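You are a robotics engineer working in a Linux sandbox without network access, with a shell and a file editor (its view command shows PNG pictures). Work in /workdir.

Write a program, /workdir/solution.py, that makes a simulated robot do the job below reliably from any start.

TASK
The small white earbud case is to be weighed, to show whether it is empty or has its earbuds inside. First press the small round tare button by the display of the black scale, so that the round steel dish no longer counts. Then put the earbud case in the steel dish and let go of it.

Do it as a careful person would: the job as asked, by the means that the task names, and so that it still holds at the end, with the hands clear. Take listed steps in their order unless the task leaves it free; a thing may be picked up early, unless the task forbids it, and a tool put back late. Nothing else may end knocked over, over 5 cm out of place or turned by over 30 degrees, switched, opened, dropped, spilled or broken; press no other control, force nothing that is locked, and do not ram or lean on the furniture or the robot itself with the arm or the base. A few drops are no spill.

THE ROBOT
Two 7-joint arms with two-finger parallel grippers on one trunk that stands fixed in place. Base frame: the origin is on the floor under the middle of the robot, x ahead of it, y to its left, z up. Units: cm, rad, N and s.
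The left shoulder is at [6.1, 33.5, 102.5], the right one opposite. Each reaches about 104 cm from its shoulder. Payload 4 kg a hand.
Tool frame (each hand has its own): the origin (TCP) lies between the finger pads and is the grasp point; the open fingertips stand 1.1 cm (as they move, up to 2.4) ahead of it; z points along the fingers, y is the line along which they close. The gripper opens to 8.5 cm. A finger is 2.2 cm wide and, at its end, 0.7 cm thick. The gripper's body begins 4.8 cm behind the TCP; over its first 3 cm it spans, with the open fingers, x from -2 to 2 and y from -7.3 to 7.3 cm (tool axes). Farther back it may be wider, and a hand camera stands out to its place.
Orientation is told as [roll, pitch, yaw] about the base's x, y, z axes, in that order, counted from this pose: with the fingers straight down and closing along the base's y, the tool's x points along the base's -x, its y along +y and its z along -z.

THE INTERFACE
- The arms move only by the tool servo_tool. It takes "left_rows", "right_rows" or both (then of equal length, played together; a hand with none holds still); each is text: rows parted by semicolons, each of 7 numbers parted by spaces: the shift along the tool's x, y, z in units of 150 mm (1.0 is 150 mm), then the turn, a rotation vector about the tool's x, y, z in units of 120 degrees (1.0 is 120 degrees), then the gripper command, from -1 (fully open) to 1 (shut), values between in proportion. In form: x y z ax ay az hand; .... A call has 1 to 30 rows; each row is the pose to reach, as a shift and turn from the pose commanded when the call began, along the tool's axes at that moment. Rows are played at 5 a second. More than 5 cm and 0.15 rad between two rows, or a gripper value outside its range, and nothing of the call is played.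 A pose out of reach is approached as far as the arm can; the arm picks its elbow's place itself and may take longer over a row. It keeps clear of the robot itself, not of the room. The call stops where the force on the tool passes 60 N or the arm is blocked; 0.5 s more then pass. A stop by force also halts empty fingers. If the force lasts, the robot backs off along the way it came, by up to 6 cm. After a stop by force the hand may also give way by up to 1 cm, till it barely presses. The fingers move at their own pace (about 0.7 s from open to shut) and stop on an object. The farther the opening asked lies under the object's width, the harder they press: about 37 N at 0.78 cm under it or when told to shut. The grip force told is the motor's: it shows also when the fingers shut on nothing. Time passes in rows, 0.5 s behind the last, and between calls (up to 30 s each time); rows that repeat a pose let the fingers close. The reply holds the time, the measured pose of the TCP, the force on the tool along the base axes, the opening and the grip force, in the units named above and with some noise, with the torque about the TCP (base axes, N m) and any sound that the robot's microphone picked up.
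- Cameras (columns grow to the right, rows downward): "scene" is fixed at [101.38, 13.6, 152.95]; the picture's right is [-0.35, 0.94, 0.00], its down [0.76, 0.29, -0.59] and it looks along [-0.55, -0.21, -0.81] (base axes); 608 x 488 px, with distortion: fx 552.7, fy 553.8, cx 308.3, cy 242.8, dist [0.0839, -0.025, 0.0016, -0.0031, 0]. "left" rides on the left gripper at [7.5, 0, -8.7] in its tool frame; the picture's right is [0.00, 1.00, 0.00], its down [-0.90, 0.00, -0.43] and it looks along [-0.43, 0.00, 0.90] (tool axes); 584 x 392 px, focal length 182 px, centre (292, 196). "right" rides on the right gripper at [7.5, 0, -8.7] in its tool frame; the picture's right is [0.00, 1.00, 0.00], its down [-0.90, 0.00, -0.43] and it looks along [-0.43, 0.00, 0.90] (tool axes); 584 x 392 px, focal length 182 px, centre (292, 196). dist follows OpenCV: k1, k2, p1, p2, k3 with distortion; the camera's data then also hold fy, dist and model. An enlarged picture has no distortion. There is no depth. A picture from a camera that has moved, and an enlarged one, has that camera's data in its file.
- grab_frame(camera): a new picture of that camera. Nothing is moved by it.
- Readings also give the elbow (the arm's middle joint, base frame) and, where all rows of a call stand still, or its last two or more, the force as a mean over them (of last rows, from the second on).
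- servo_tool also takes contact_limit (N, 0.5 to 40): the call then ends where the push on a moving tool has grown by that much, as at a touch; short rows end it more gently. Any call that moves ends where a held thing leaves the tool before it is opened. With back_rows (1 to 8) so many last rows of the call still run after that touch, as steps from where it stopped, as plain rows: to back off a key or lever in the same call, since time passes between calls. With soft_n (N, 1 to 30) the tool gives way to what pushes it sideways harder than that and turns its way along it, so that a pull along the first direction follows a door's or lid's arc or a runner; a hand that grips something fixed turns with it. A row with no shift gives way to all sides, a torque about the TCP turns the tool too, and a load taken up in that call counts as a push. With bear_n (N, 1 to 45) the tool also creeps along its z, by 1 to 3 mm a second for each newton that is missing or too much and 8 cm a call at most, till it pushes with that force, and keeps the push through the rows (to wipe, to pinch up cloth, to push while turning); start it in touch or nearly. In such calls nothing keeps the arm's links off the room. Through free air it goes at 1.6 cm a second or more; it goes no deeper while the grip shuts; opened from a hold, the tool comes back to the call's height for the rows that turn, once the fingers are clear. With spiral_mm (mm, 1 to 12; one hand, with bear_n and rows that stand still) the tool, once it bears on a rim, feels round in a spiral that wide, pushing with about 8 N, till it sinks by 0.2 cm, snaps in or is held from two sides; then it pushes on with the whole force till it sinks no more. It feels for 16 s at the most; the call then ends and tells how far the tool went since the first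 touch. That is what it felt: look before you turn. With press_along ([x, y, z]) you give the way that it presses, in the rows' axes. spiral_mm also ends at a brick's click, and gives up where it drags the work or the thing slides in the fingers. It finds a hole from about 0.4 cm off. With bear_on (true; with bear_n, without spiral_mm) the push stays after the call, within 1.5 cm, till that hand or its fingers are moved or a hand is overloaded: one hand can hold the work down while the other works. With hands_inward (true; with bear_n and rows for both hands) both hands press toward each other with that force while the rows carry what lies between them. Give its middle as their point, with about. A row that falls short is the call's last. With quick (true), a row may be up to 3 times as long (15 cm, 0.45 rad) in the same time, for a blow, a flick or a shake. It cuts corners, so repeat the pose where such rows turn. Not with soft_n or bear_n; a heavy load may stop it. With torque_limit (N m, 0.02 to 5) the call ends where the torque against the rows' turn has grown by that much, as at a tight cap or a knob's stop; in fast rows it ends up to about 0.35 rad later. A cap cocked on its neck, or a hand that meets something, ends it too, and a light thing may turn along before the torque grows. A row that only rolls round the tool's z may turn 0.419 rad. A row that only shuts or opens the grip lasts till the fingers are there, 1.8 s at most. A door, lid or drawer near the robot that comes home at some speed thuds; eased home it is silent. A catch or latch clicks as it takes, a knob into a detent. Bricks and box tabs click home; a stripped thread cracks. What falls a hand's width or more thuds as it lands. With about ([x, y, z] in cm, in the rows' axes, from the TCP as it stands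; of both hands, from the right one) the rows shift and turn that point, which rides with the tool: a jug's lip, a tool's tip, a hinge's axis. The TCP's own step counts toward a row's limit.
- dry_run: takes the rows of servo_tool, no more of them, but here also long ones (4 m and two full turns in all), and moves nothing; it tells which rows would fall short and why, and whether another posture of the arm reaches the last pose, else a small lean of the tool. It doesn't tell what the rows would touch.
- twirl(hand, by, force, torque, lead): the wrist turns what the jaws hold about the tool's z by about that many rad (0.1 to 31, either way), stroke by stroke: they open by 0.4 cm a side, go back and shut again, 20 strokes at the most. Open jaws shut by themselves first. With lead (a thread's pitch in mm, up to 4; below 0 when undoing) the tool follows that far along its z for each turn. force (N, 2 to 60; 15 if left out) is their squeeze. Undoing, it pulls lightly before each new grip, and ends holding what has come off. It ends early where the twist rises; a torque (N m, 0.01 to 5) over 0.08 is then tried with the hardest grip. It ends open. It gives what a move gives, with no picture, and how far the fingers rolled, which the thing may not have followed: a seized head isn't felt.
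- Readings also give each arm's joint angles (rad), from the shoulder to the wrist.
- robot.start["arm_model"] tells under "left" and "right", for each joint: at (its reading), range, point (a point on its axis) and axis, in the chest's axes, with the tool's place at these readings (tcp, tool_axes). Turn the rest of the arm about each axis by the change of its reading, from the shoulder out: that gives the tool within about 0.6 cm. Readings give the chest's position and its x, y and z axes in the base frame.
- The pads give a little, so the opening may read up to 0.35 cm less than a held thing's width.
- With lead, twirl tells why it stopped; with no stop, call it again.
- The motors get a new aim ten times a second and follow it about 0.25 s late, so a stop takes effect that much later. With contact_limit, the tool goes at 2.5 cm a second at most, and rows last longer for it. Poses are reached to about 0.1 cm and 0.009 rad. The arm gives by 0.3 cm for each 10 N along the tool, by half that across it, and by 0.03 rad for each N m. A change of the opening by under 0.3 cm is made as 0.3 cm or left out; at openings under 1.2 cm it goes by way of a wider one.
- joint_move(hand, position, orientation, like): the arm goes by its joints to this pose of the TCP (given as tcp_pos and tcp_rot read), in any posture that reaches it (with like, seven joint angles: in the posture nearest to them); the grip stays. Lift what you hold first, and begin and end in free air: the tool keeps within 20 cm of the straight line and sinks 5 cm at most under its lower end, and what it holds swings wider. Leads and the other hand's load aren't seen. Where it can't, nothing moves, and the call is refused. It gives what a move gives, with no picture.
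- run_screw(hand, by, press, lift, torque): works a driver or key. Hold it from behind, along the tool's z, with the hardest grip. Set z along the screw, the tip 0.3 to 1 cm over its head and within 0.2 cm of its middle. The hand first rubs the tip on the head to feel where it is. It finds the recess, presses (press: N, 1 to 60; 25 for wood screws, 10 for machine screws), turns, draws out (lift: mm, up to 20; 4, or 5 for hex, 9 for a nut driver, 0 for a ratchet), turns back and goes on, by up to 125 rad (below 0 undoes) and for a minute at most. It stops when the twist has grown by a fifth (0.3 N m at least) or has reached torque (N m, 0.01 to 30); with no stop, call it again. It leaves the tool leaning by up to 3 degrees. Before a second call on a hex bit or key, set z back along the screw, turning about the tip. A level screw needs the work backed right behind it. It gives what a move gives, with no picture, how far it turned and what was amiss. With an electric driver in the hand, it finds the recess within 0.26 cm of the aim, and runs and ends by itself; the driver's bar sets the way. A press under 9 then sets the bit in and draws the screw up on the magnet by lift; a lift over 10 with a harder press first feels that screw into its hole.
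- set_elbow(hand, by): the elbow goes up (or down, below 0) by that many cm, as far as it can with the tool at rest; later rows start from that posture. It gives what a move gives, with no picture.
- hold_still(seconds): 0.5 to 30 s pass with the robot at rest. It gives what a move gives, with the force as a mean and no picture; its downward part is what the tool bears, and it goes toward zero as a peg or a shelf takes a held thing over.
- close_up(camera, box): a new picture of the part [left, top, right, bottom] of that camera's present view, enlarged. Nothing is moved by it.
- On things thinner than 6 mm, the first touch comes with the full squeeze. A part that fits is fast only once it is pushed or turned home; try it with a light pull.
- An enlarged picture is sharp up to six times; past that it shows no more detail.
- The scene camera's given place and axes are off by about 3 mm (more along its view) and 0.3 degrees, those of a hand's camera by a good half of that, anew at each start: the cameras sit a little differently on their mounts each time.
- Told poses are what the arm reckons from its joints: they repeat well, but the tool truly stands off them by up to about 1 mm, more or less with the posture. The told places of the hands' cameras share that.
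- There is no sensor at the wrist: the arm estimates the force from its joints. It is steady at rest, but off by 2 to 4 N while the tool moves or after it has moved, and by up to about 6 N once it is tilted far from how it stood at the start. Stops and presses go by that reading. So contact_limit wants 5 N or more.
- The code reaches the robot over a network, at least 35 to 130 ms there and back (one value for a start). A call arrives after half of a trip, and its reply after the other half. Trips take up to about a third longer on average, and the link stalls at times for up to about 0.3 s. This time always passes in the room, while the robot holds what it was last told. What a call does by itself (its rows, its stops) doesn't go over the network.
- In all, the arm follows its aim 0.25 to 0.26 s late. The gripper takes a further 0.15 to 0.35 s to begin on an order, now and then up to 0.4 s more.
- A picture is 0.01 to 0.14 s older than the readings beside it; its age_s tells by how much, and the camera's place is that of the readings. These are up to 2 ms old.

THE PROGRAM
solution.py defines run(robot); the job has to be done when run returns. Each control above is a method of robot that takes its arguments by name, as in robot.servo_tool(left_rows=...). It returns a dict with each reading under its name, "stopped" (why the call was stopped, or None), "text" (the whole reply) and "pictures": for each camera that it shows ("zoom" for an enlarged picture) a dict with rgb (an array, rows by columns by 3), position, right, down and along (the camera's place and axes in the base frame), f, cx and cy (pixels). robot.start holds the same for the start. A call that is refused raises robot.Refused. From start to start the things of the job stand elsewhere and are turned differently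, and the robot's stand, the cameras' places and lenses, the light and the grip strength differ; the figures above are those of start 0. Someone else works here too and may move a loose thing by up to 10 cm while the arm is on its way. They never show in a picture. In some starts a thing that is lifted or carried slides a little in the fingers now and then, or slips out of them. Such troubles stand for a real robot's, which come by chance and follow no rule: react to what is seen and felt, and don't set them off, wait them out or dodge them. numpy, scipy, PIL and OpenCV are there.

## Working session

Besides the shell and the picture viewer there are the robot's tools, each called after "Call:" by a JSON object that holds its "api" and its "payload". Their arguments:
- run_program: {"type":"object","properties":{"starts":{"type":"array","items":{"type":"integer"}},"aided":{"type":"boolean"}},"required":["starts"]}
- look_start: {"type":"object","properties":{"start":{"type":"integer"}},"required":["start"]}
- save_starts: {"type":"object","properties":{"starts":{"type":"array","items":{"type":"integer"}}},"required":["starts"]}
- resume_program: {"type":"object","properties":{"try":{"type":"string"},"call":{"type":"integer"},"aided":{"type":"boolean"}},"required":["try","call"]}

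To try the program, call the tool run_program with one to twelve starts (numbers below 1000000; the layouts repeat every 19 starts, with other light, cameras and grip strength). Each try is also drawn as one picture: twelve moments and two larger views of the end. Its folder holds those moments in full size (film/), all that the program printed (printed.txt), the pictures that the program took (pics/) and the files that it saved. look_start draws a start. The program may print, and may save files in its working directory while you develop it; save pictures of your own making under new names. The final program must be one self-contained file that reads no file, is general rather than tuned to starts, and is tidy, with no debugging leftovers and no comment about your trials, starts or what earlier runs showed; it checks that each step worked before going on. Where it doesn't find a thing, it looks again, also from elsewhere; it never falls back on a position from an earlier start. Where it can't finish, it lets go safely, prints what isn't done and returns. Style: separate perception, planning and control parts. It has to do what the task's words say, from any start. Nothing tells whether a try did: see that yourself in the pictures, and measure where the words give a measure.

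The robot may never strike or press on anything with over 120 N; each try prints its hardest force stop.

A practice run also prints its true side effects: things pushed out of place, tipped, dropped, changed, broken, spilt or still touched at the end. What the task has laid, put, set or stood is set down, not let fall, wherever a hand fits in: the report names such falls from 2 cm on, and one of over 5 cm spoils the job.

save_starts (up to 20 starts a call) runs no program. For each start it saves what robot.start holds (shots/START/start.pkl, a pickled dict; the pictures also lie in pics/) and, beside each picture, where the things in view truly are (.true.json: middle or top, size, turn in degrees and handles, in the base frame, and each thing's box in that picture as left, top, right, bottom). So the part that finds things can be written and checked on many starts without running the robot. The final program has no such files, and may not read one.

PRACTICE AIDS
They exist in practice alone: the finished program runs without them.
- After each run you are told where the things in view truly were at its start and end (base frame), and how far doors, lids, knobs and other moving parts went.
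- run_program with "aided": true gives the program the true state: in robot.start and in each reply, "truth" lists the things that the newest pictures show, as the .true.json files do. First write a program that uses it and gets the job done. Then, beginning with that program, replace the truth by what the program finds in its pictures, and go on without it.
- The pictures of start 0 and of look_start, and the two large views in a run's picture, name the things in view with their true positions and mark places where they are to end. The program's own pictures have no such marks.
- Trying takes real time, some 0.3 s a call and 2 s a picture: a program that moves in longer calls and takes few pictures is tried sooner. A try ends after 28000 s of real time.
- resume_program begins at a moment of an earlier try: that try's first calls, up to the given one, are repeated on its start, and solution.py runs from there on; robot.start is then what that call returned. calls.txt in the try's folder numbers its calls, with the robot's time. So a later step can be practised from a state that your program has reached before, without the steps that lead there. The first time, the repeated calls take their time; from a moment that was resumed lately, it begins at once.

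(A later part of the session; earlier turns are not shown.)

```bash
cd /workdir && ls && cat runs/010_start42/trace.txt | head -120 && cat runs/010_start42/printed.txt && cat runs/010_start42/calls.txt | head -80
```

```text
__pycache__
build.sh
chk.py
data.py
ed.py
geo.py
lib0.py
m.py
meas.py
mont.py
pics
runs
shots
solution.py
src
src_v1
start0
t1.py
t10.py
t11.py
t2.py
t3.py
t4.py
t5.py
t6.py
t7.py
t8.py
t9.py
view
  refit_dish [, , ] [65.85  9.55 79.75] -> [65.5  10.02 80.23]
find_dish [, , ] -> [65.5  10.02 80.23]
play t3.4 right 8  [ 43.95 -42.02 104.26] w 8.53 F [1.5, 0.1, -2.1] q4567 [1.607, 0.422, 1.388, 2.335] 
play t5.2 left 6  [50.78 10.01 96.41] w 8.53 F [-0.5, 0.5, -0.3] q4567 [1.721, 0.557, 0.876, 2.149] 
    refit_dish [, ] [65.9   9.62 79.73] -> [65.81  9.21 80.1 ]
  find_dish [, ] [65.5  10.02 80.23] 20.0 [76.23 76.73 77.23 77.73 78.23 78.73 79.23 79.73 80.23 80.73 81.23 81.73 82.23 82.73 83.23 83.73 84.23] -> [65.81  9.21 80.1 ]
track_dish [, ] [65.5  10.02 80.23] False -> [65.81  9.21 80.1 ]
refit_dish [, ] [65.81  9.21 80.1 ] False -> [65.83 10.01 80.01]
find_display [65.83 10.01 80.01] -> [55.51  9.99 75.81  0.  ]
find_button [55.51  9.99 75.81  0.  ] -> [55.49  4.53 76.11]
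  play t8.0 left 7  [55.47  4.48 84.64] w 0.0 F [0.0, 0.2, -0.1] q4567 [1.307, 0.482, 1.087, 2.288] 
  play t11.2 left 13 {'contact_limit': 10} [55.5   4.63 79.65] w 0.0 F [0.1, 0.9, -0.5] q4567 [1.351, 0.518, 0.983, 2.26] 
  play t12.3 left 3  [55.53  4.46 79.6 ] w 0.0 F [-0.1, 0.5, -0.1] q4567 [1.337, 0.518, 0.998, 2.26] 
  play t15.9 left 18 {'contact_limit': 9} [55.49  4.49 78.29] w 0.0 F [0.1, -0.5, 1.9] q4567 [1.347, 0.529, 0.97, 2.251] ['heard: click', 'stopped in row 15 (left hand): the force on the tool changed by as much as was asked; the commanded pose now l']
  play t17.1 left 3  [55.48  4.55 83.22] w 0.0 F [-0.2, 0.3, 0.2] q4567 [1.314, 0.496, 1.07, 2.276] 
  play t18.3 left 3  [54.92  4.86 84.42] w 0.0 F [0.2, -0.1, -1.1] q4567 [1.33, 0.489, 1.08, 2.276] 
press left [55.49  4.53 76.11] 9 -> True
play t20.3 left 7  [51.18 10.05 96.28] w 8.53 F [0.2, 0.1, -0.9] q4567 [1.712, 0.56, 0.874, 2.152] 
    refit_dish [] [65.63  9.81 80.06] -> [65.74 10.04 80.06]
  find_dish [] [65.83 10.01 80.06] 20.0 [80.06197217336866] -> [65.74 10.04 80.06]
track_dish [] [65.83 10.01 80.06] True -> [65.74 10.04 80.06]
refit_dish [] [65.74 10.04 80.06] True -> [65.78  9.99 80.06]
find_display [65.78  9.99 80.06] -> [55.48  9.97 75.86  0.  ]
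read_display [55.48  9.97 75.86  0.  ] -> zero
play t24.1 left 14  [ 43.87  41.92 104.12] w 8.53 F [0.2, -0.5, -2.0] q4567 [1.628, 0.115, 1.299, 2.648] 
    find_cases [<<run_path>.Posture object at 0x7f419cd152b0>] -> [S([ 53.94 -29.5   75.06   0.91] 1.00)]
    find_cases [<<run_path>.Posture object at 0x7f419cd152b0>] -> [S([71.27 57.83 75.06  1.46] 0.47)]
    find_cases [<<run_path>.Posture object at 0x7f419cd152b0>] -> [S([ 53.84 -28.17  75.06   0.92] 0.94), S([ 81.41 -44.88  75.06  -0.12] 0.69), S([ 80.66 -54.2   75.06   0.01] 0.62)]
  rank_cases [<<run_path>.Posture object at 0x7f419cd152b0>] -> [[ 53.94 -29.5   75.06   0.91], [ 81.41 -44.88  75.06  -0.12], [ 38.76 -42.06  75.06  -0.  ]]
  find_cases [<<run_path>.Posture object at 0x7f419cd152b0>] [ 53.94 -29.5   75.06   0.91] 5 -> [S([ 53.95 -29.49  75.06   0.89] 1.00)]
locate_case [scene, left, right] -> [ 53.95 -29.49  75.06   0.89]
  choose_grasp [ 53.95 -29.49  75.06   0.89] -> Grasp(right h-39 t7 r7 o7.6)
    play t29.9 right 19  [ 47.34 -34.41  95.36] w 7.6 F [0.7, -1.7, -1.9] q4567 [1.782, 0.34, 1.026, 0.625] 
    play t34.4 right 19  [ 50.71 -26.92  86.52] w 7.65 F [-0.4, -0.7, 0.1] q4567 [1.848, 0.29, 0.73, -1.121] 
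    find_cases [<<run_path>.Posture object at 0x7f419cd152b0>] [ 53.95 -29.49  75.06   0.89] 15 -> [S([ 53.56 -28.79  75.06   0.88] 1.00)]
  look_down_on Grasp(right h-39 t7 r7 o7.6) [ 53.95 -29.49  75.06   0.89] -> [ 53.56 -28.79  75.06   0.88]
  can_pass right [[[ 53.41 -28.67  76.51], ], [[ 57.41 -28.67  84.41], ], [[65.62  9.88 84.41], ]] -> True
hover_over [ 53.95 -29.49  75.06   0.89] -> [Grasp(right h-39 t7 r7 o7.6), [ 53.56 -28.79  75.06   0.88]]
  play t36.2 right 4  [ 53.44 -28.65  79.52] w 7.65 F [1.8, -0.7, -0.1] q4567 [1.831, 0.33, 0.572, -1.124] 
  still_there [ 53.56 -28.79  75.06   0.88] -> None
pick Grasp(right h-39 t7 r7 o7.6) [ 53.56 -28.79  75.06   0.88] -> False
play t37.5 right 3  [ 53.43 -28.66  84.55] w 7.65 F [-0.3, -0.5, 0.0] q4567 [1.791, 0.309, 0.707, -1.096] 
play t38.7 right 3  [ 51.67 -28.89  88.04] w 7.65 F [-0.6, 0.0, -0.6] q4567 [1.812, 0.281, 0.773, -1.07] 
play t39.9 right 1  [ 51.67 -28.88  88.04] w 8.53 F [-0.6, -0.1, -0.5] q4567 [1.812, 0.281, 0.773, -1.07] 
    find_cases [<<run_path>.Posture object at 0x7f419cd152b0>] -> [S([ 54.91 -38.43  75.06   0.95] 1.00), S([ 34.91 -53.89  75.06   0.99] 0.55)]
    find_cases [<<run_path>.Posture object at 0x7f419cd152b0>] -> [S([71.28 57.82 75.06  1.51] 0.48)]
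    find_cases [<<run_path>.Posture object at 0x7f419cd152b0>] -> [S([ 54.45 -37.84  75.06   0.89] 0.48)]
  rank_cases [<<run_path>.Posture object at 0x7f419cd152b0>] -> [[ 54.91 -38.43  75.06   0.95], [ 34.91 -53.89  75.06   0.99], [71.28 57.82 75.06  1.51]]
  find_cases [<<run_path>.Posture object at 0x7f419cd152b0>] [ 54.91 -38.43  75.06   0.95] 5 -> [S([ 54.5  -37.83  75.06   0.97] 0.61)]
  find_cases [<<run_path>.Posture object at 0x7f419cd152b0>] [ 54.91 -38.43  75.06   0.95] 5 -> [S([ 54.92 -38.43  75.06   0.93] 1.00)]
locate_case [scene, left, right] -> [ 54.92 -38.43  75.06   0.93]
  choose_grasp [ 54.92 -38.43  75.06   0.93] -> Grasp(right h-36 t7 r7 o7.6)
    play t42.9 right 4  [ 51.55 -35.98  86.55] w 7.65 F [1.2, -0.9, -0.4] q4567 [1.854, 0.281, 0.702, -0.857] 
    find_cases [<<run_path>.Posture object at 0x7f419cd152b0>] [ 54.92 -38.43  75.06   0.93] 15 -> [S([ 54.52 -37.73  75.06   0.93] 1.00)]
  look_down_on Grasp(right h-36 t7 r7 o7.6) [ 54.92 -38.43  75.06   0.93] -> [ 54.52 -37.73  75.06   0.93]
  can_pass right [[[ 54.37 -37.62  76.51], ], [[ 58.37 -37.62  84.41], ], [[65.62  9.88 84.41], ]] -> True
hover_over [ 54.92 -38.43  75.06   0.93] -> [Grasp(right h-36 t7 r7 o7.6), [ 54.52 -37.73  75.06   0.93]]
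  play t44.7 right 4  [ 54.38 -37.51  79.5 ] w 7.65 F [-0.6, -1.2, -1.5] q4567 [1.82, 0.319, 0.553, -0.859] 
  still_there [ 54.52 -37.73  75.06   0.93] -> [ 54.52 -37.75  75.06   0.91]
  play t46.0 right 3  [ 54.4  -37.64  78.74] w 7.6 F [-0.6, -0.8, -1.0] q4567 [1.824, 0.321, 0.536, -0.867] 
  play t48.2 right 8 {'contact_limit': 7} [ 54.33 -37.67  76.52] w 7.65 F [-0.3, -0.4, -0.4] q4567 [1.836, 0.367, 0.483, -0.913] 
  still_there [ 54.52 -37.75  75.06   0.91] -> [ 54.52 -37.78  75.06   0.94]
  play t50.2 right 1  [ 54.34 -37.66  76.55] w 5.0 F [-0.4, -0.3, -0.4] q4567 [1.836, 0.367, 0.483, -0.913] 
pick Grasp(right h-36 t7 r7 o7.6) [ 54.52 -37.73  75.06   0.93] -> True
  play t52.2 right 7  [ 58.39 -37.63  84.34] w 5.0 F [-1.1, -0.8, -1.5] q4567 [1.625, 0.293, 0.775, -0.812] 
  play t54.1 right 30  [ 59.46 -30.49  84.29] w 1.68 F [0.7, -2.2, -1.5] q4567 [1.585, 0.321, 0.803, -0.777] ['stopped in row 8 (right hand): the held thing left the tool; the commanded pose is now the measured one']
carry_to_dish Grasp(right h-36 t7 r7 o7.6) [ 54.52 -37.73  75.06   0.93] -> False
play t56.9 right 3  [ 59.43 -30.49  88.1 ] w 0.0 F [0.3, -1.5, -0.4] q4567 [1.546, 0.293, 0.892, -0.749] 
play t58.6 right 1  [ 59.43 -30.49  88.09] w 8.48 F [0.3, -1.5, -0.4] q4567 [1.546, 0.293, 0.892, -0.749] 
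    find_cases [<<run_path>.Posture object at 0x7f419cd152b0>, <<run_path>.Posture object at 0x7f419d31fed0>, <<run_path>.Posture object at 0x7f419cde0050>] -> [S([ 43.55 -59.91  75.06   0.42] 0.56), S([ 94.27 -29.33  75.06  -0.16] 0.55), S([ 96.09 -24.15  75.06   2.52] 0.52)]
    find_cases [<<run_path>.Posture object at 0x7f419cd152b0>, <<run_path>.Posture object at 0x7f419d31fed0>, <<run_path>.Posture object at 0x7f419cde0050>] -> [S([71.28 57.8  75.06  1.51] 0.48)]
    find_cases [<<run_path>.Posture object at 0x7f419cd152b0>, <<run_path>.Posture object at 0x7f419d31fed0>, <<run_path>.Posture object at 0x7f419cde0050>] -> []
  rank_cases [<<run_path>.Posture object at 0x7f419cd152b0>, <<run_path>.Posture object at 0x7f419d31fed0>, <<run_path>.Posture object at 0x7f419cde0050>] -> [[ 43.55 -59.91  75.06   0.42], [ 94.27 -29.33  75.06  -0.16], [ 96.09 -24.15  75.06   2.52]]
  find_cases [<<run_path>.Posture object at 0x7f419cd152b0>, <<run_path>.Posture object at 0x7f419d31fed0>, <<run_path>.Posture object at 0x7f419cde0050>] [ 43.55 -59.91  75.06   0.42] 5 -> []
  find_cases [<<run_path>.Posture object at 0x7f419cd152b0>, <<run_path>.Posture object at 0x7f419d31fed0>, <<run_path>.Posture object at 0x7f419cde0050>] [ 43.55 -59.91  75.06   0.42] 5 -> [S([ 44.61 -58.35  75.06   1.48] 0.69)]
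  find_cases [<<run_path>.Posture object at 0x7f419cd152b0>, <<run_path>.Posture object at 0x7f419d31fed0>, <<run_path>.Posture object at 0x7f419cde0050>] [ 94.27 -29.33  75.06  -0.16] 5 -> []
  find_cases [<<run_path>.Posture object at 0x7f419cd152b0>, <<run_path>.Posture object at 0x7f419d31fed0>, <<run_path>.Posture object at 0x7f419cde0050>] [ 96.09 -24.15  75.06   2.52] 5 -> []
locate_case [scene, left, right] -> None
play t66.1 right 11  [ 44.02 -41.96 104.05] w 8.48 F [1.0, 0.4, -0.8] q4567 [1.627, 0.105, 1.299, 0.129] 
    find_cases [<<run_path>.Posture object at 0x7f419cd152b0>, <<run_path>.Posture object at 0x7f419d31fed0>, <<run_path>.Posture object at 0x7f419cde0050>] -> [S([ 94.27 -29.33  75.06  -0.16] 0.55), S([ 96.09 -24.15  75.06   2.52] 0.52)]
    find_cases [<<run_path>.Posture object at 0x7f419cd152b0>, <<run_path>.Posture object at 0x7f419d31fed0>, <<run_path>.Posture object at 0x7f419cde0050>] -> [S([71.27 57.82 75.06  1.51] 0.48)]
    find_cases [<<run_path>.Posture object at 0x7f419cd152b0>, <<run_path>.Posture object at 0x7f419d31fed0>, <<run_path>.Posture object at 0x7f419cde0050>] -> [S([ 49.22 -45.22  75.06   1.62] 0.52)]
  rank_cases [<<run_path>.Posture object at 0x7f419cd152b0>, <<run_path>.Posture object at 0x7f419d31fed0>, <<run_path>.Posture object at 0x7f419cde0050>] -> [[ 94.27 -29.33  75.06  -0.16], [ 96.09 -24.15  75.06   2.52], [ 49.22 -45.22  75.06   1.62]]
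  find_cases [<<run_path>.Posture object at 0x7f419cd152b0>, <<run_path>.Posture object at 0x7f419d31fed0>, <<run_path>.Posture object at 0x7f419cde0050>] [ 94.27 -29.33  75.06  -0.16] 5 -> []
  find_cases [<<run_path>.Posture object at 0x7f419cd152b0>, <<run_path>.Posture object at 0x7f419d31fed0>, <<run_path>.Posture object at 0x7f419cde0050>] [ 96.09 -24.15  75.06   2.52] 5 -> []
  find_cases [<<run_path>.Posture object at 0x7f419cd152b0>, <<run_path>.Posture object at 0x7f419d31fed0>, <<run_path>.Posture object at 0x7f419cde0050>] [ 49.22 -45.22  75.06   1.62] 5 -> []
  find_cases [<<run_path>.Posture object at 0x7f419cd152b0>, <<run_path>.Posture object at 0x7f419d31fed0>, <<run_path>.Posture object at 0x7f419cde0050>] [ 49.22 -45.22  75.06   1.62] 5 -> []
locate_case [scene, left, right] -> None
play t76.9 left 30  [50.02 20.01 99.07] w 8.53 F [-1.3, 0.5, -0.4] q4567 [1.878, 0.255, 0.745, -0.552] 
    find_cases [<<run_path>.Posture object at 0x7f419cd152b0>, <<run_path>.Posture object at 0x7f419d31fed0>, <<run_path>.Posture object at 0x7f419cde0050>] -> [S([52.    6.91 76.86  1.59] 0.52), S([59.99 22.62 75.06 -0.21] 0.45), S([71.35 59.02 75.06  1.54] 0.45)]
    find_cases [<<run_path>.Posture object at 0x7f419cd152b0>, <<run_path>.Posture object at 0x7f419d31fed0>, <<run_path>.Posture object at 0x7f419cde0050>] -> [S([ 96.1  -24.15  75.06   2.53] 0.50)]
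  rank_cases [<<run_path>.Posture object at 0x7f419cd152b0>, <<run_path>.Posture object at 0x7f419d31fed0>, <<run_path>.Posture object at 0x7f419cde0050>] -> [[52.    6.91 76.86  1.59], [59.99 22.62 75.06 -0.21], [71.35 59.02 75.06  1.54]]
  find_cases [<<run_path>.Posture object at 0x7f419cd152b0>, <<run_path>.Posture object at 0x7f419d31fed0>, <<run_path>.Posture object at 0x7f419cde0050>] [52.    6.91 76.86  1.59] 5 -> [S([52.07  5.55 76.86  0.11] 0.53)]
  find_cases [<<run_path>.Posture object at 0x7f419cd152b0>, <<run_path>.Posture object at 0x7f419d31fed0>, <<run_path>.Posture object at 0x7f419cde0050>] [52.    6.91 76.86  1.59] 5 -> [S([56.93  4.17 76.86  1.88] 0.50)]
  find_cases [<<run_path>.Posture object at 0x7f419cd152b0>, <<run_path>.Posture object at 0x7f419d31fed0>, <<run_path>.Posture object at 0x7f419cde0050>] [59.99 22.62 75.06 -0.21] 5 -> []
  find_cases [<<run_path>.Posture object at 0x7f419cd152b0>, <<run_path>.Posture object at 0x7f419d31fed0>, <<run_path>.Posture object at 0x7f419cde0050>] [59.99 22.62 75.06 -0.21] 5 -> [S([60.09 22.68 75.06  0.82] 0.48)]
  find_cases [<<run_path>.Posture object at 0x7f419cd152b0>, <<run_path>.Posture object at 0x7f419d31fed0>, <<run_path>.Posture object at 0x7f419cde0050>] [71.35 59.02 75.06  1.54] 5 -> [S([71.08 58.81 75.06  0.05] 0.47)]
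locate_case [left, scene] -> None
play t82.3 left 8  [65.97 23.96 99.03] w 8.53 F [-1.2, 1.2, 0.1] q4567 [1.62, 0.298, 0.59, -0.421] 
    find_cases [<<run_path>.Posture object at 0x7f419cd152b0>, <<run_path>.Posture object at 0x7f419d31fed0>, <<run_path>.Posture object at 0x7f419cde0050>] -> [S([101.2   29.83  75.06   1.58] 0.64), S([66.53 47.77 75.06 -0.07] 0.58), S([60.97 41.33 75.06  0.96] 0.56)]
    find_cases [<<run_path>.Posture object at 0x7f419cd152b0>, <<run_path>.Posture object at 0x7f419d31fed0>, <<run_path>.Posture object at 0x7f419cde0050>] -> []
  rank_cases [<<run_path>.Posture object at 0x7f419cd152b0>, <<run_path>.Posture object at 0x7f419d31fed0>, <<run_path>.Posture object at 0x7f419cde0050>] -> [[101.2   29.83  75.06   1.58], [66.53 47.77 75.06 -0.07], [60.97 41.33 75.06  0.96]]
  find_cases [<<run_path>.Posture object at 0x7f419cd152b0>, <<run_path>.Posture object at 0x7f419d31fed0>, <<run_path>.Posture object at 0x7f419cde0050>] [101.2   29.83  75.06   1.58] 5 -> []
  find_cases [<<run_path>.Posture object at 0x7f419cd152b0>, <<run_path>.Posture object at 0x7f419d31fed0>, <<run_path>.Posture object at 0x7f419cde0050>] [66.53 47.77 75.06 -0.07] 5 -> []
  find_cases [<<run_path>.Posture object at 0x7f419cd152b0>, <<run_path>.Posture object at 0x7f419d31fed0>, <<run_path>.Posture object at 0x7f419cde0050>] [60.97 41.33 75.06  0.96] 5 -> []
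  find_cases [<<run_path>.Posture object at 0x7f419cd152b0>, <<run_path>.Posture object at 0x7f419d31fed0>, <<run_path>.Posture object at 0x7f419cde0050>] [60.97 41.33 75.06  0.96] 5 -> [S([60.9  41.3  75.06  1.  ] 0.66)]
locate_case [left, scene] -> None
play t87.4 left 9  [64.    4.01 99.04] w 8.53 F [0.5, 0.0, 0.0] q4567 [1.407, 0.457, 0.777, -0.867] 
    find_cases [<<run_path>.Posture object at 0x7f419cd152b0>, <<run_path>.Posture object at 0x7f419d31fed0>, <<run_path>.Posture object at 0x7f419cde0050>] -> [S([100.12  24.22  75.06   0.42] 0.45)]
    find_cases [<<run_path>.Posture object at 0x7f419cd152b0>, <<run_path>.Posture object at 0x7f419d31fed0>, <<run_path>.Posture object at 0x7f419cde0050>] -> []
  rank_cases [<<run_path>.Posture object at 0x7f419cd152b0>, <<run_path>.Posture object at 0x7f419d31fed0>, <<run_path>.Posture object at 0x7f419cde0050>] -> [[100.12  24.22  75.06   0.42]]
  find_cases [<<run_path>.Posture object at 0x7f419cd152b0>, <<run_path>.Posture object at 0x7f419d31fed0>, <<run_path>.Posture object at 0x7f419cde0050>] [100.12  24.22  75.06   0.42] 5 -> []
locate_case [left, scene] -> None
play t93.6 left 17  [60.04 44.02 99.  ] w 8.53 F [-0.3, 0.0, -0.7] q4567 [1.703, 0.003, 0.648, 0.225] 
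    find_cases [<<run_path>.Posture object at 0x7f419cd152b0>, <<run_path>.Posture object at 0x7f419d31fed0>, <<run_path>.Posture object at 0x7f419cde0050>] -> [S([66.09 49.51 75.06  0.05] 0.62)]
    find_cases [<<run_path>.Posture object at 0x7f419cd152b0>, <<run_path>.Posture object at 0x7f419d31fed0>, <<run_path>.Posture object at 0x7f419cde0050>] -> [S([ 94.27 -29.33  75.06  -0.16] 0.55), S([ 96.96 -22.71  75.06   2.72] 0.48)]
  rank_cases [<<run_path>.Posture object at 0x7f419cd152b0>, <<run_path>.Posture object at 0x7f419d31fed0>, <<run_path>.Posture object at 0x7f419cde0050>] -> [[66.09 49.51 75.06  0.05], [ 94.27 -29.33  75.06  -0.16], [ 96.96 -22.71  75.06   2.72]]
  find_cases [<<run_path>.Posture object at 0x7f419cd152b0>, <<run_path>.Posture object at 0x7f419d31fed0>, <<run_path>.Posture object at 0x7f419cde0050>] [66.09 49.51 75.06  0.05] 5 -> []
  find_cases [<<run_path>.Posture object at 0x7f419cd152b0>, <<run_path>.Posture object at 0x7f419d31fed0>, <<run_path>.Posture object at 0x7f419cde0050>] [ 94.27 -29.33  75.06  -0.16] 5 -> []
  find_cases [<<run_path>.Posture object at 0x7f419cd152b0>, <<run_path>.Posture object at 0x7f419d31fed0>, <<run_path>.Posture object at 0x7f419cde0050>] [ 96.96 -22.71  75.06   2.72] 5 -> []
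Tared: the display shows zero.
Looking for the case again.
The case slipped out of the fingers.
Looking for the case again.
Not done: putting the case in the dish (the earbud case was not found).
1 3.4 s servo_tool
2 5.2 s servo_tool
3 5.3 s grab_frame
4 5.4 s grab_frame
5 5.9 s close_up
6 8.0 s servo_tool
7 11.2 s servo_tool
8 12.3 s servo_tool
9 15.9 s servo_tool
10 17.1 s servo_tool
11 18.3 s servo_tool
12 20.3 s servo_tool
13 20.3 s grab_frame
14 20.6 s close_up
15 24.1 s servo_tool
16 24.2 s grab_frame
17 24.3 s grab_frame
18 24.5 s grab_frame
19 25.2 s close_up
20 29.9 s servo_tool
21 34.4 s servo_tool
22 34.4 s grab_frame
23 34.8 s dry_run
24 36.2 s servo_tool
25 36.3 s grab_frame
26 37.5 s servo_tool
27 38.7 s servo_tool
28 39.9 s servo_tool
29 40.1 s grab_frame
30 40.2 s grab_frame
31 40.3 s grab_frame
32 41.1 s close_up
33 41.2 s close_up
34 42.9 s servo_tool
35 43.0 s grab_frame
36 43.3 s dry_run
37 44.7 s servo_tool
38 44.8 s grab_frame
39 46.0 s servo_tool
40 48.2 s servo_tool
41 48.3 s grab_frame
42 50.2 s servo_tool
43 52.2 s servo_tool
44 54.1 s servo_tool
45 55.7 s hold_still
46 56.9 s servo_tool
47 58.6 s servo_tool
48 58.7 s grab_frame
49 58.9 s grab_frame
50 59.0 s grab_frame
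51 61.7 s close_up
52 61.9 s close_up
53 62.2 s close_up
54 62.7 s close_up
55 66.1 s servo_tool
56 66.2 s grab_frame
57 66.3 s grab_frame
58 66.4 s grab_frame
59 68.9 s close_up
60 69.3 s close_up
61 69.9 s close_up
62 70.1 s close_up
63 76.9 s servo_tool
64 77.0 s grab_frame
65 77.1 s grab_frame
66 78.6 s close_up
67 78.9 s close_up
68 79.4 s close_up
69 79.6 s close_up
70 79.7 s close_up
71 82.3 s servo_tool
72 82.4 s grab_frame
73 82.5 s grab_frame
74 84.1 s close_up
75 84.5 s close_up
76 84.8 s close_up
77 84.9 s close_up
78 87.4 s servo_tool
79 87.5 s grab_frame
80 87.6 s grab_frame
```

```bash
cd /workdir && cat src/p0_head.py src/p2_planning.py
```

```text
"""Tare a kitchen scale, then set an earbud case down in the steel dish on it.

Lengths are in cm and angles in rad, in the robot's base frame. The pose of a
thing is [x, y, z, yaw]; the pose of a hand is a position and a matrix of axes.
"""
from contextlib import suppress
from dataclasses import dataclass
from itertools import product

import cv2
import numpy as np
from scipy.spatial import ConvexHull
from scipy.spatial.transform import Rotation

# ======================================================================
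# Shapes of the things
# ======================================================================

CASE_SIZE = np.array([5.0, 4.6, 2.0])
CASE_CORNER, CASE_EDGE = 1.35, 0.6      # radii of its corners and of its edges

SCALE_SIZE = np.array([22.0, 17.0, 1.8])
# Places on the scale count from the display's middle, with x toward the dish.
DISPLAY_SIZE = np.array([2.4, 6.0])
SCALE_MIDDLE = np.array([8.6, 0.0, 0.0])
BUTTON_TOP = np.array([0.0, -5.5, 0.3])
BUTTON_RADIUS, BUTTON_TRAVEL = 0.9, 0.2

DISH_RADIUS, DISH_HEIGHT, DISH_DEPTH = 7.5, 4.2, 2.8

WORKSPACE_MIDDLE, WORKSPACE_HALF = np.array([72.0, 0.0]), np.array([38.0, 65.0])
RIM_HEIGHTS = np.arange(66.0, 96.0, 1.25)

UP = np.array([0.0, 0.0, 1.0])


def turn(axis, angle):
    return Rotation.from_euler(axis, angle).as_matrix()


def level(angle):
    """The horizontal unit vector at this angle from the base's x."""
    return np.array([np.cos(angle), np.sin(angle), 0.0])


def bearing(vector):
    return np.arctan2(vector[1], vector[0])


def wrap(angle, period=2 * np.pi):
    return (angle + period / 2) % period - period / 2


def apart(a, b):
    """Horizontal distance between points."""
    return np.linalg.norm(np.asarray(a)[..., :2] - np.asarray(b)[..., :2], axis=-1)


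def to_base(pose, points):
    return np.asarray(points) @ turn("z", pose[3]).T + pose[:3]


def to_local(pose, points):
    return (np.asarray(points) - pose[:3]) @ turn("z", pose[3])


@dataclass
class Scale:
    """Where the scale and its dish stand."""

    display: np.ndarray     # pose of the display's middle
    rim: np.ndarray         # middle of the dish's rim

    @property
    def desk_height(self):
        return self.display[2] - SCALE_SIZE[2]

    @property
    def dish_floor(self):
        return self.rim - DISH_DEPTH * UP

    def beyond_edge(self, points):
        """Horizontal distance from the scale's platform; below zero over it."""
        excess = np.abs(to_local(self.display, points) - SCALE_MIDDLE)[..., :2] - SCALE_SIZE[:2] / 2
        return np.linalg.norm(np.maximum(excess, 0), axis=-1) + np.minimum(excess.max(axis=-1), 0)

    def in_dish(self, point):
        return apart(point, self.rim) < DISH_RADIUS - 1.5

    def surface_under(self, point):
        if self.in_dish(point):
            return self.dish_floor[2]
        return self.display[2] if self.beyond_edge(point[:3]) < 0 else self.desk_height

    def set_platform_height(self, height):
        self.display[2] = height
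        self.rim[2] = height + DISH_HEIGHT


# ======================================================================
# Planning: poses of things in, poses of hands out
# ======================================================================

FINGERS_DOWN = np.diag([-1.0, 1.0, -1.0])
CAMERA_ON_HAND = np.array([7.5, 0.0, -8.7])
FULL_OPENING, APPROACH_OPENING = 8.5, 7.6

FINGERTIP_GAP = 0.28        # left under the fingertips when they grip
RIM_GAP = 1.9               # left under the case when it crosses the rim
HOVER_HEIGHT = 10.0
LIFT_DRIFT = 4.0
SPARE_REACH = 1.5
REST_PLACE = np.array([44.0, 42.0])     # of the left hand; the right one rests opposite
HANDS_APART = 25.0
STEEPEST_TILT_IN_DISH = np.radians(37.5)
TILTS = np.radians(np.arange(0, 56, 2.5))


def hand_axes(heading, tilt, rolled):
    """Fingers that lean forward by tilt along the heading and close across it.

    The hand's camera is on the robot's side, or on the far side when rolled.
    """
    return turn("z", heading) @ turn("y", -tilt) @ FINGERS_DOWN @ turn("z", np.pi * rolled)


def fingertip_lead(opening):
    """How far the fingertips, which swing on links, stand ahead of the TCP."""
    link = 5.7
    return 2.35 - link + np.sqrt(link ** 2 - (opening / 2 - 0.5) ** 2)


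def hand_points(opening):
    """Points on the outside of the hand, in tool axes, as it closes on the case."""
    tip, pad = fingertip_lead(CASE_SIZE[1]), opening / 2
    boxes = [((-1.1, 1.1), (-pad - 0.8, -2.3, 2.3, pad + 0.8), (tip, tip - 1.2)),
             ((-1.2, 1.2), (-pad - 1.4, pad + 1.4), (tip - 1.2, -1.5)),
             ((-1.6, 1.6), (-pad - 3.2, pad + 3.2), (-2.2, -3.5)),
             ((-2.0, 2.0), (-7.3, -3.6, 0.0, 3.6, 7.3), (-4.8, -7.8)),
             ((-5.8, 9.3), (-2.0, 2.0), (-7.8, -11.5)),
             ((-4.5, 4.5), (-4.5, 0.0, 4.5), (-10.0, -14.0, -18.0))]
    return np.array([point for box in boxes for point in product(*box)])


@dataclass
class Limb:
    """What planning needs to know of an arm."""

    side: str
    shoulder: np.ndarray
    length: float           # shoulder to wrist, stretched
    hand_length: float      # wrist to TCP

    @classmethod
    def from_start(cls, start, side):
        model = start["arm_model"][side]
        shoulder, elbow, wrist = np.array(model["point"])[[1, 3, 5]]
        return cls(side, shoulder @ np.array(start["chest axes"]) + start["chest position"],
                   np.linalg.norm(elbow - shoulder) + np.linalg.norm(wrist - elbow),
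                   np.linalg.norm(model["tcp"] - wrist))

    @property
    def outward(self):
        return 1 if self.side == "left" else -1

    def bearing_to(self, point):
        return bearing(point[:3] - self.shoulder)

    def reaches(self, position, axes):
        """Whether the pose is within this arm's reach and clear of the other one at rest."""
        wrist = position - self.hand_length * axes[:, 2]
        return (np.linalg.norm(wrist - self.shoulder) < self.length - SPARE_REACH
                and apart([position, wrist], REST_PLACE * [1, -self.outward]).min() > HANDS_APART)

    def unrolled_axes(self, point, tilt):
        """Axes for a hand near the point, turned outward enough to spare the last joint."""
        heading = self.outward * max(0.0, self.outward * self.bearing_to(point) + np.radians(22))
        return hand_axes(heading, tilt, rolled=False)


def plan_rest(limb, desk_height):
    position = np.append(REST_PLACE * [1, limb.outward], desk_height + 30)
    return position, limb.unrolled_axes(position, 0.0)


def plan_scale_views(limb, rim):
    """Hand poses that show the scale; slanted ones first, as lamps mirror in it from above."""
    for azimuth, slant, distance in [(0, 43, 36), (-25, 46, 34), (25, 46, 34), (0, 52, 40),
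                                     (-45, 40, 36), (45, 40, 36), (0, 30, 32), (0, 12, 34)]:
        slant = np.radians(slant)
        camera = rim - DISH_HEIGHT * UP + distance * (np.cos(slant) * UP - np.sin(slant) * level(np.radians(azimuth)))
        axes = limb.unrolled_axes(camera, max(slant - np.radians(25), 0))
        position = camera - axes @ CAMERA_ON_HAND
        if limb.reaches(position, axes):
            yield position, axes


def plan_desk_views(limb, desk_height):
    """High hand poses whose pictures together cover this arm's side of the desk."""
    for x, y, tilt in [(50, 20, 20), (66, 24, 30), (64, 4, 30), (60, 44, 25)]:
        position = np.array([x, limb.outward * y, desk_height + 25])
        axes = hand_axes(0.0, np.radians(tilt), rolled=True)
        if limb.reaches(position, axes):
            yield position, axes


def plan_press(limb, button):
    """The hand pose, as upright as reach allows, at which shut fingertips meet the button."""
    for tilt in TILTS[TILTS < np.radians(30)]:
        axes = limb.unrolled_axes(button, tilt)
        position = button - fingertip_lead(0.0) * axes[:, 2] + 0.5 * np.sin(tilt) * UP
        if limb.reaches(position + HOVER_HEIGHT * UP, axes):
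            return position, axes
    return None


@dataclass
class Grasp:
    limb: Limb
    heading: float
    tilt: float
    release_tilt: float
    opening: float

    @property
    def axes(self):
        return hand_axes(self.heading, self.tilt, rolled=True)

    @property
    def lead(self):
        """How far the held case's middle lies ahead of the TCP."""
        lowest = fingertip_lead(CASE_SIZE[1]) * np.cos(self.tilt) + np.sin(self.tilt)
        return (FINGERTIP_GAP + lowest - CASE_SIZE[2] / 2) / np.cos(self.tilt)

    def position(self, case):
        return case[:3] - self.lead * self.axes[:, 2]

    def lifted(self, case, scale):
        """Where the hand has the case above the rim's height.

        On the way up it draws in over the desk, and keeps off the dish's flared wall.
        """
        drift = np.clip(scale.rim[0] - case[0], -LIFT_DRIFT, LIFT_DRIFT) * level(0.0)
        if scale.beyond_edge(case[:3]) < 6:
            away = level(bearing(case[:3] - scale.rim))
            drift += max(1.5 - drift @ away, 0) * away
        return self.position(case) + drift + (scale.rim[2] + RIM_GAP + CASE_SIZE[2] / 2 - case[2]) * UP

    def release(self, scale):
        """The hand pose at which the held case meets the middle of the dish's floor."""
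        axes = hand_axes(self.limb.bearing_to(scale.rim), self.release_tilt, rolled=True)
        slant = abs(self.release_tilt - self.tilt)
        rise = CASE_SIZE[2] / 2 + (CASE_SIZE[0] / 2 - CASE_EDGE) * np.sin(slant)
        return scale.dish_floor + rise * UP - self.lead * axes[:, 2], axes

    def over_dish(self, scale):
        position, axes = self.release(scale)
        return position + (DISH_DEPTH + RIM_GAP) * UP, axes


def clearances(points, scale):
    """The least distances of points from the dish and from the scale's platform."""
    def distance(sideways, above):
        outside = np.hypot(np.maximum(sideways, 0), np.maximum(above, 0))
        return np.min(outside + np.minimum(np.maximum(sideways, above), 0))
    return (distance(apart(points, scale.rim) - DISH_RADIUS, points[:, 2] - scale.rim[2]),
            distance(scale.beyond_edge(points), points[:, 2] - scale.display[2]))


def plan_grasps(limb, case, scale):
    """(cost, grasp) for all ways in which this arm can take the case to the dish.

    Best are upright hands, square to the case and well clear of the scale, that
    can keep their tilt so that the case arrives level.
    """
    release_tilts = [tilt for tilt in TILTS[TILTS <= STEEPEST_TILT_IN_DISH + 1e-6]
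                     if limb.reaches(*Grasp(limb, 0.0, tilt, tilt, 0.0).over_dish(scale))]
    if not release_tilts:
        return
    outlines = {opening: hand_points(opening) for opening in (APPROACH_OPENING, 6.4)}
    for quarter, skew in product(range(4), np.radians([0, -10, 10, -20, 20, -35, 35])):
        heading = wrap(case[3] + quarter * np.pi / 2 + skew)
        swing = abs(wrap(heading - limb.bearing_to(case)))
        if swing > np.radians(110):
            continue
        for tilt, opening in product(TILTS, outlines):
            grasp = Grasp(limb, heading, tilt, min(release_tilts, key=lambda t: abs(t - tilt)), opening)
            position, axes = grasp.position(case), grasp.axes
            if not (limb.reaches(position, axes) and limb.reaches(grasp.lifted(case, scale), axes)):
                continue
            points = position + outlines[opening] @ axes.T
            to_dish, to_platform = clearances(points, scale)
            if to_dish > 0.3 and to_platform > 0.15 and points[:, 2].min() > scale.desk_height + 0.1:
                yield (np.degrees(tilt + 4 * abs(tilt - grasp.release_tilt) + 3 * abs(skew) + 0.25 * swing)
                       + 20 * (APPROACH_OPENING - opening) - 25 * min(to_dish, 1.5) - 25 * min(to_platform, 1.0)), grasp


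def plan_case_views(grasp, case):
    """Hand positions above the grasp, far enough apart to move lamp glare off the case."""
    ahead, beside = level(grasp.heading), level(grasp.heading + np.pi / 2)
    for forward, sideways, up in [(-4, 0, 0), (-11, 0, 1), (-7, 7, 2), (-7, -7, 2)]:
        position = grasp.position(case) + forward * ahead + sideways * beside + (HOVER_HEIGHT + up) * UP
        if grasp.limb.reaches(position, grasp.axes):
            yield position
```

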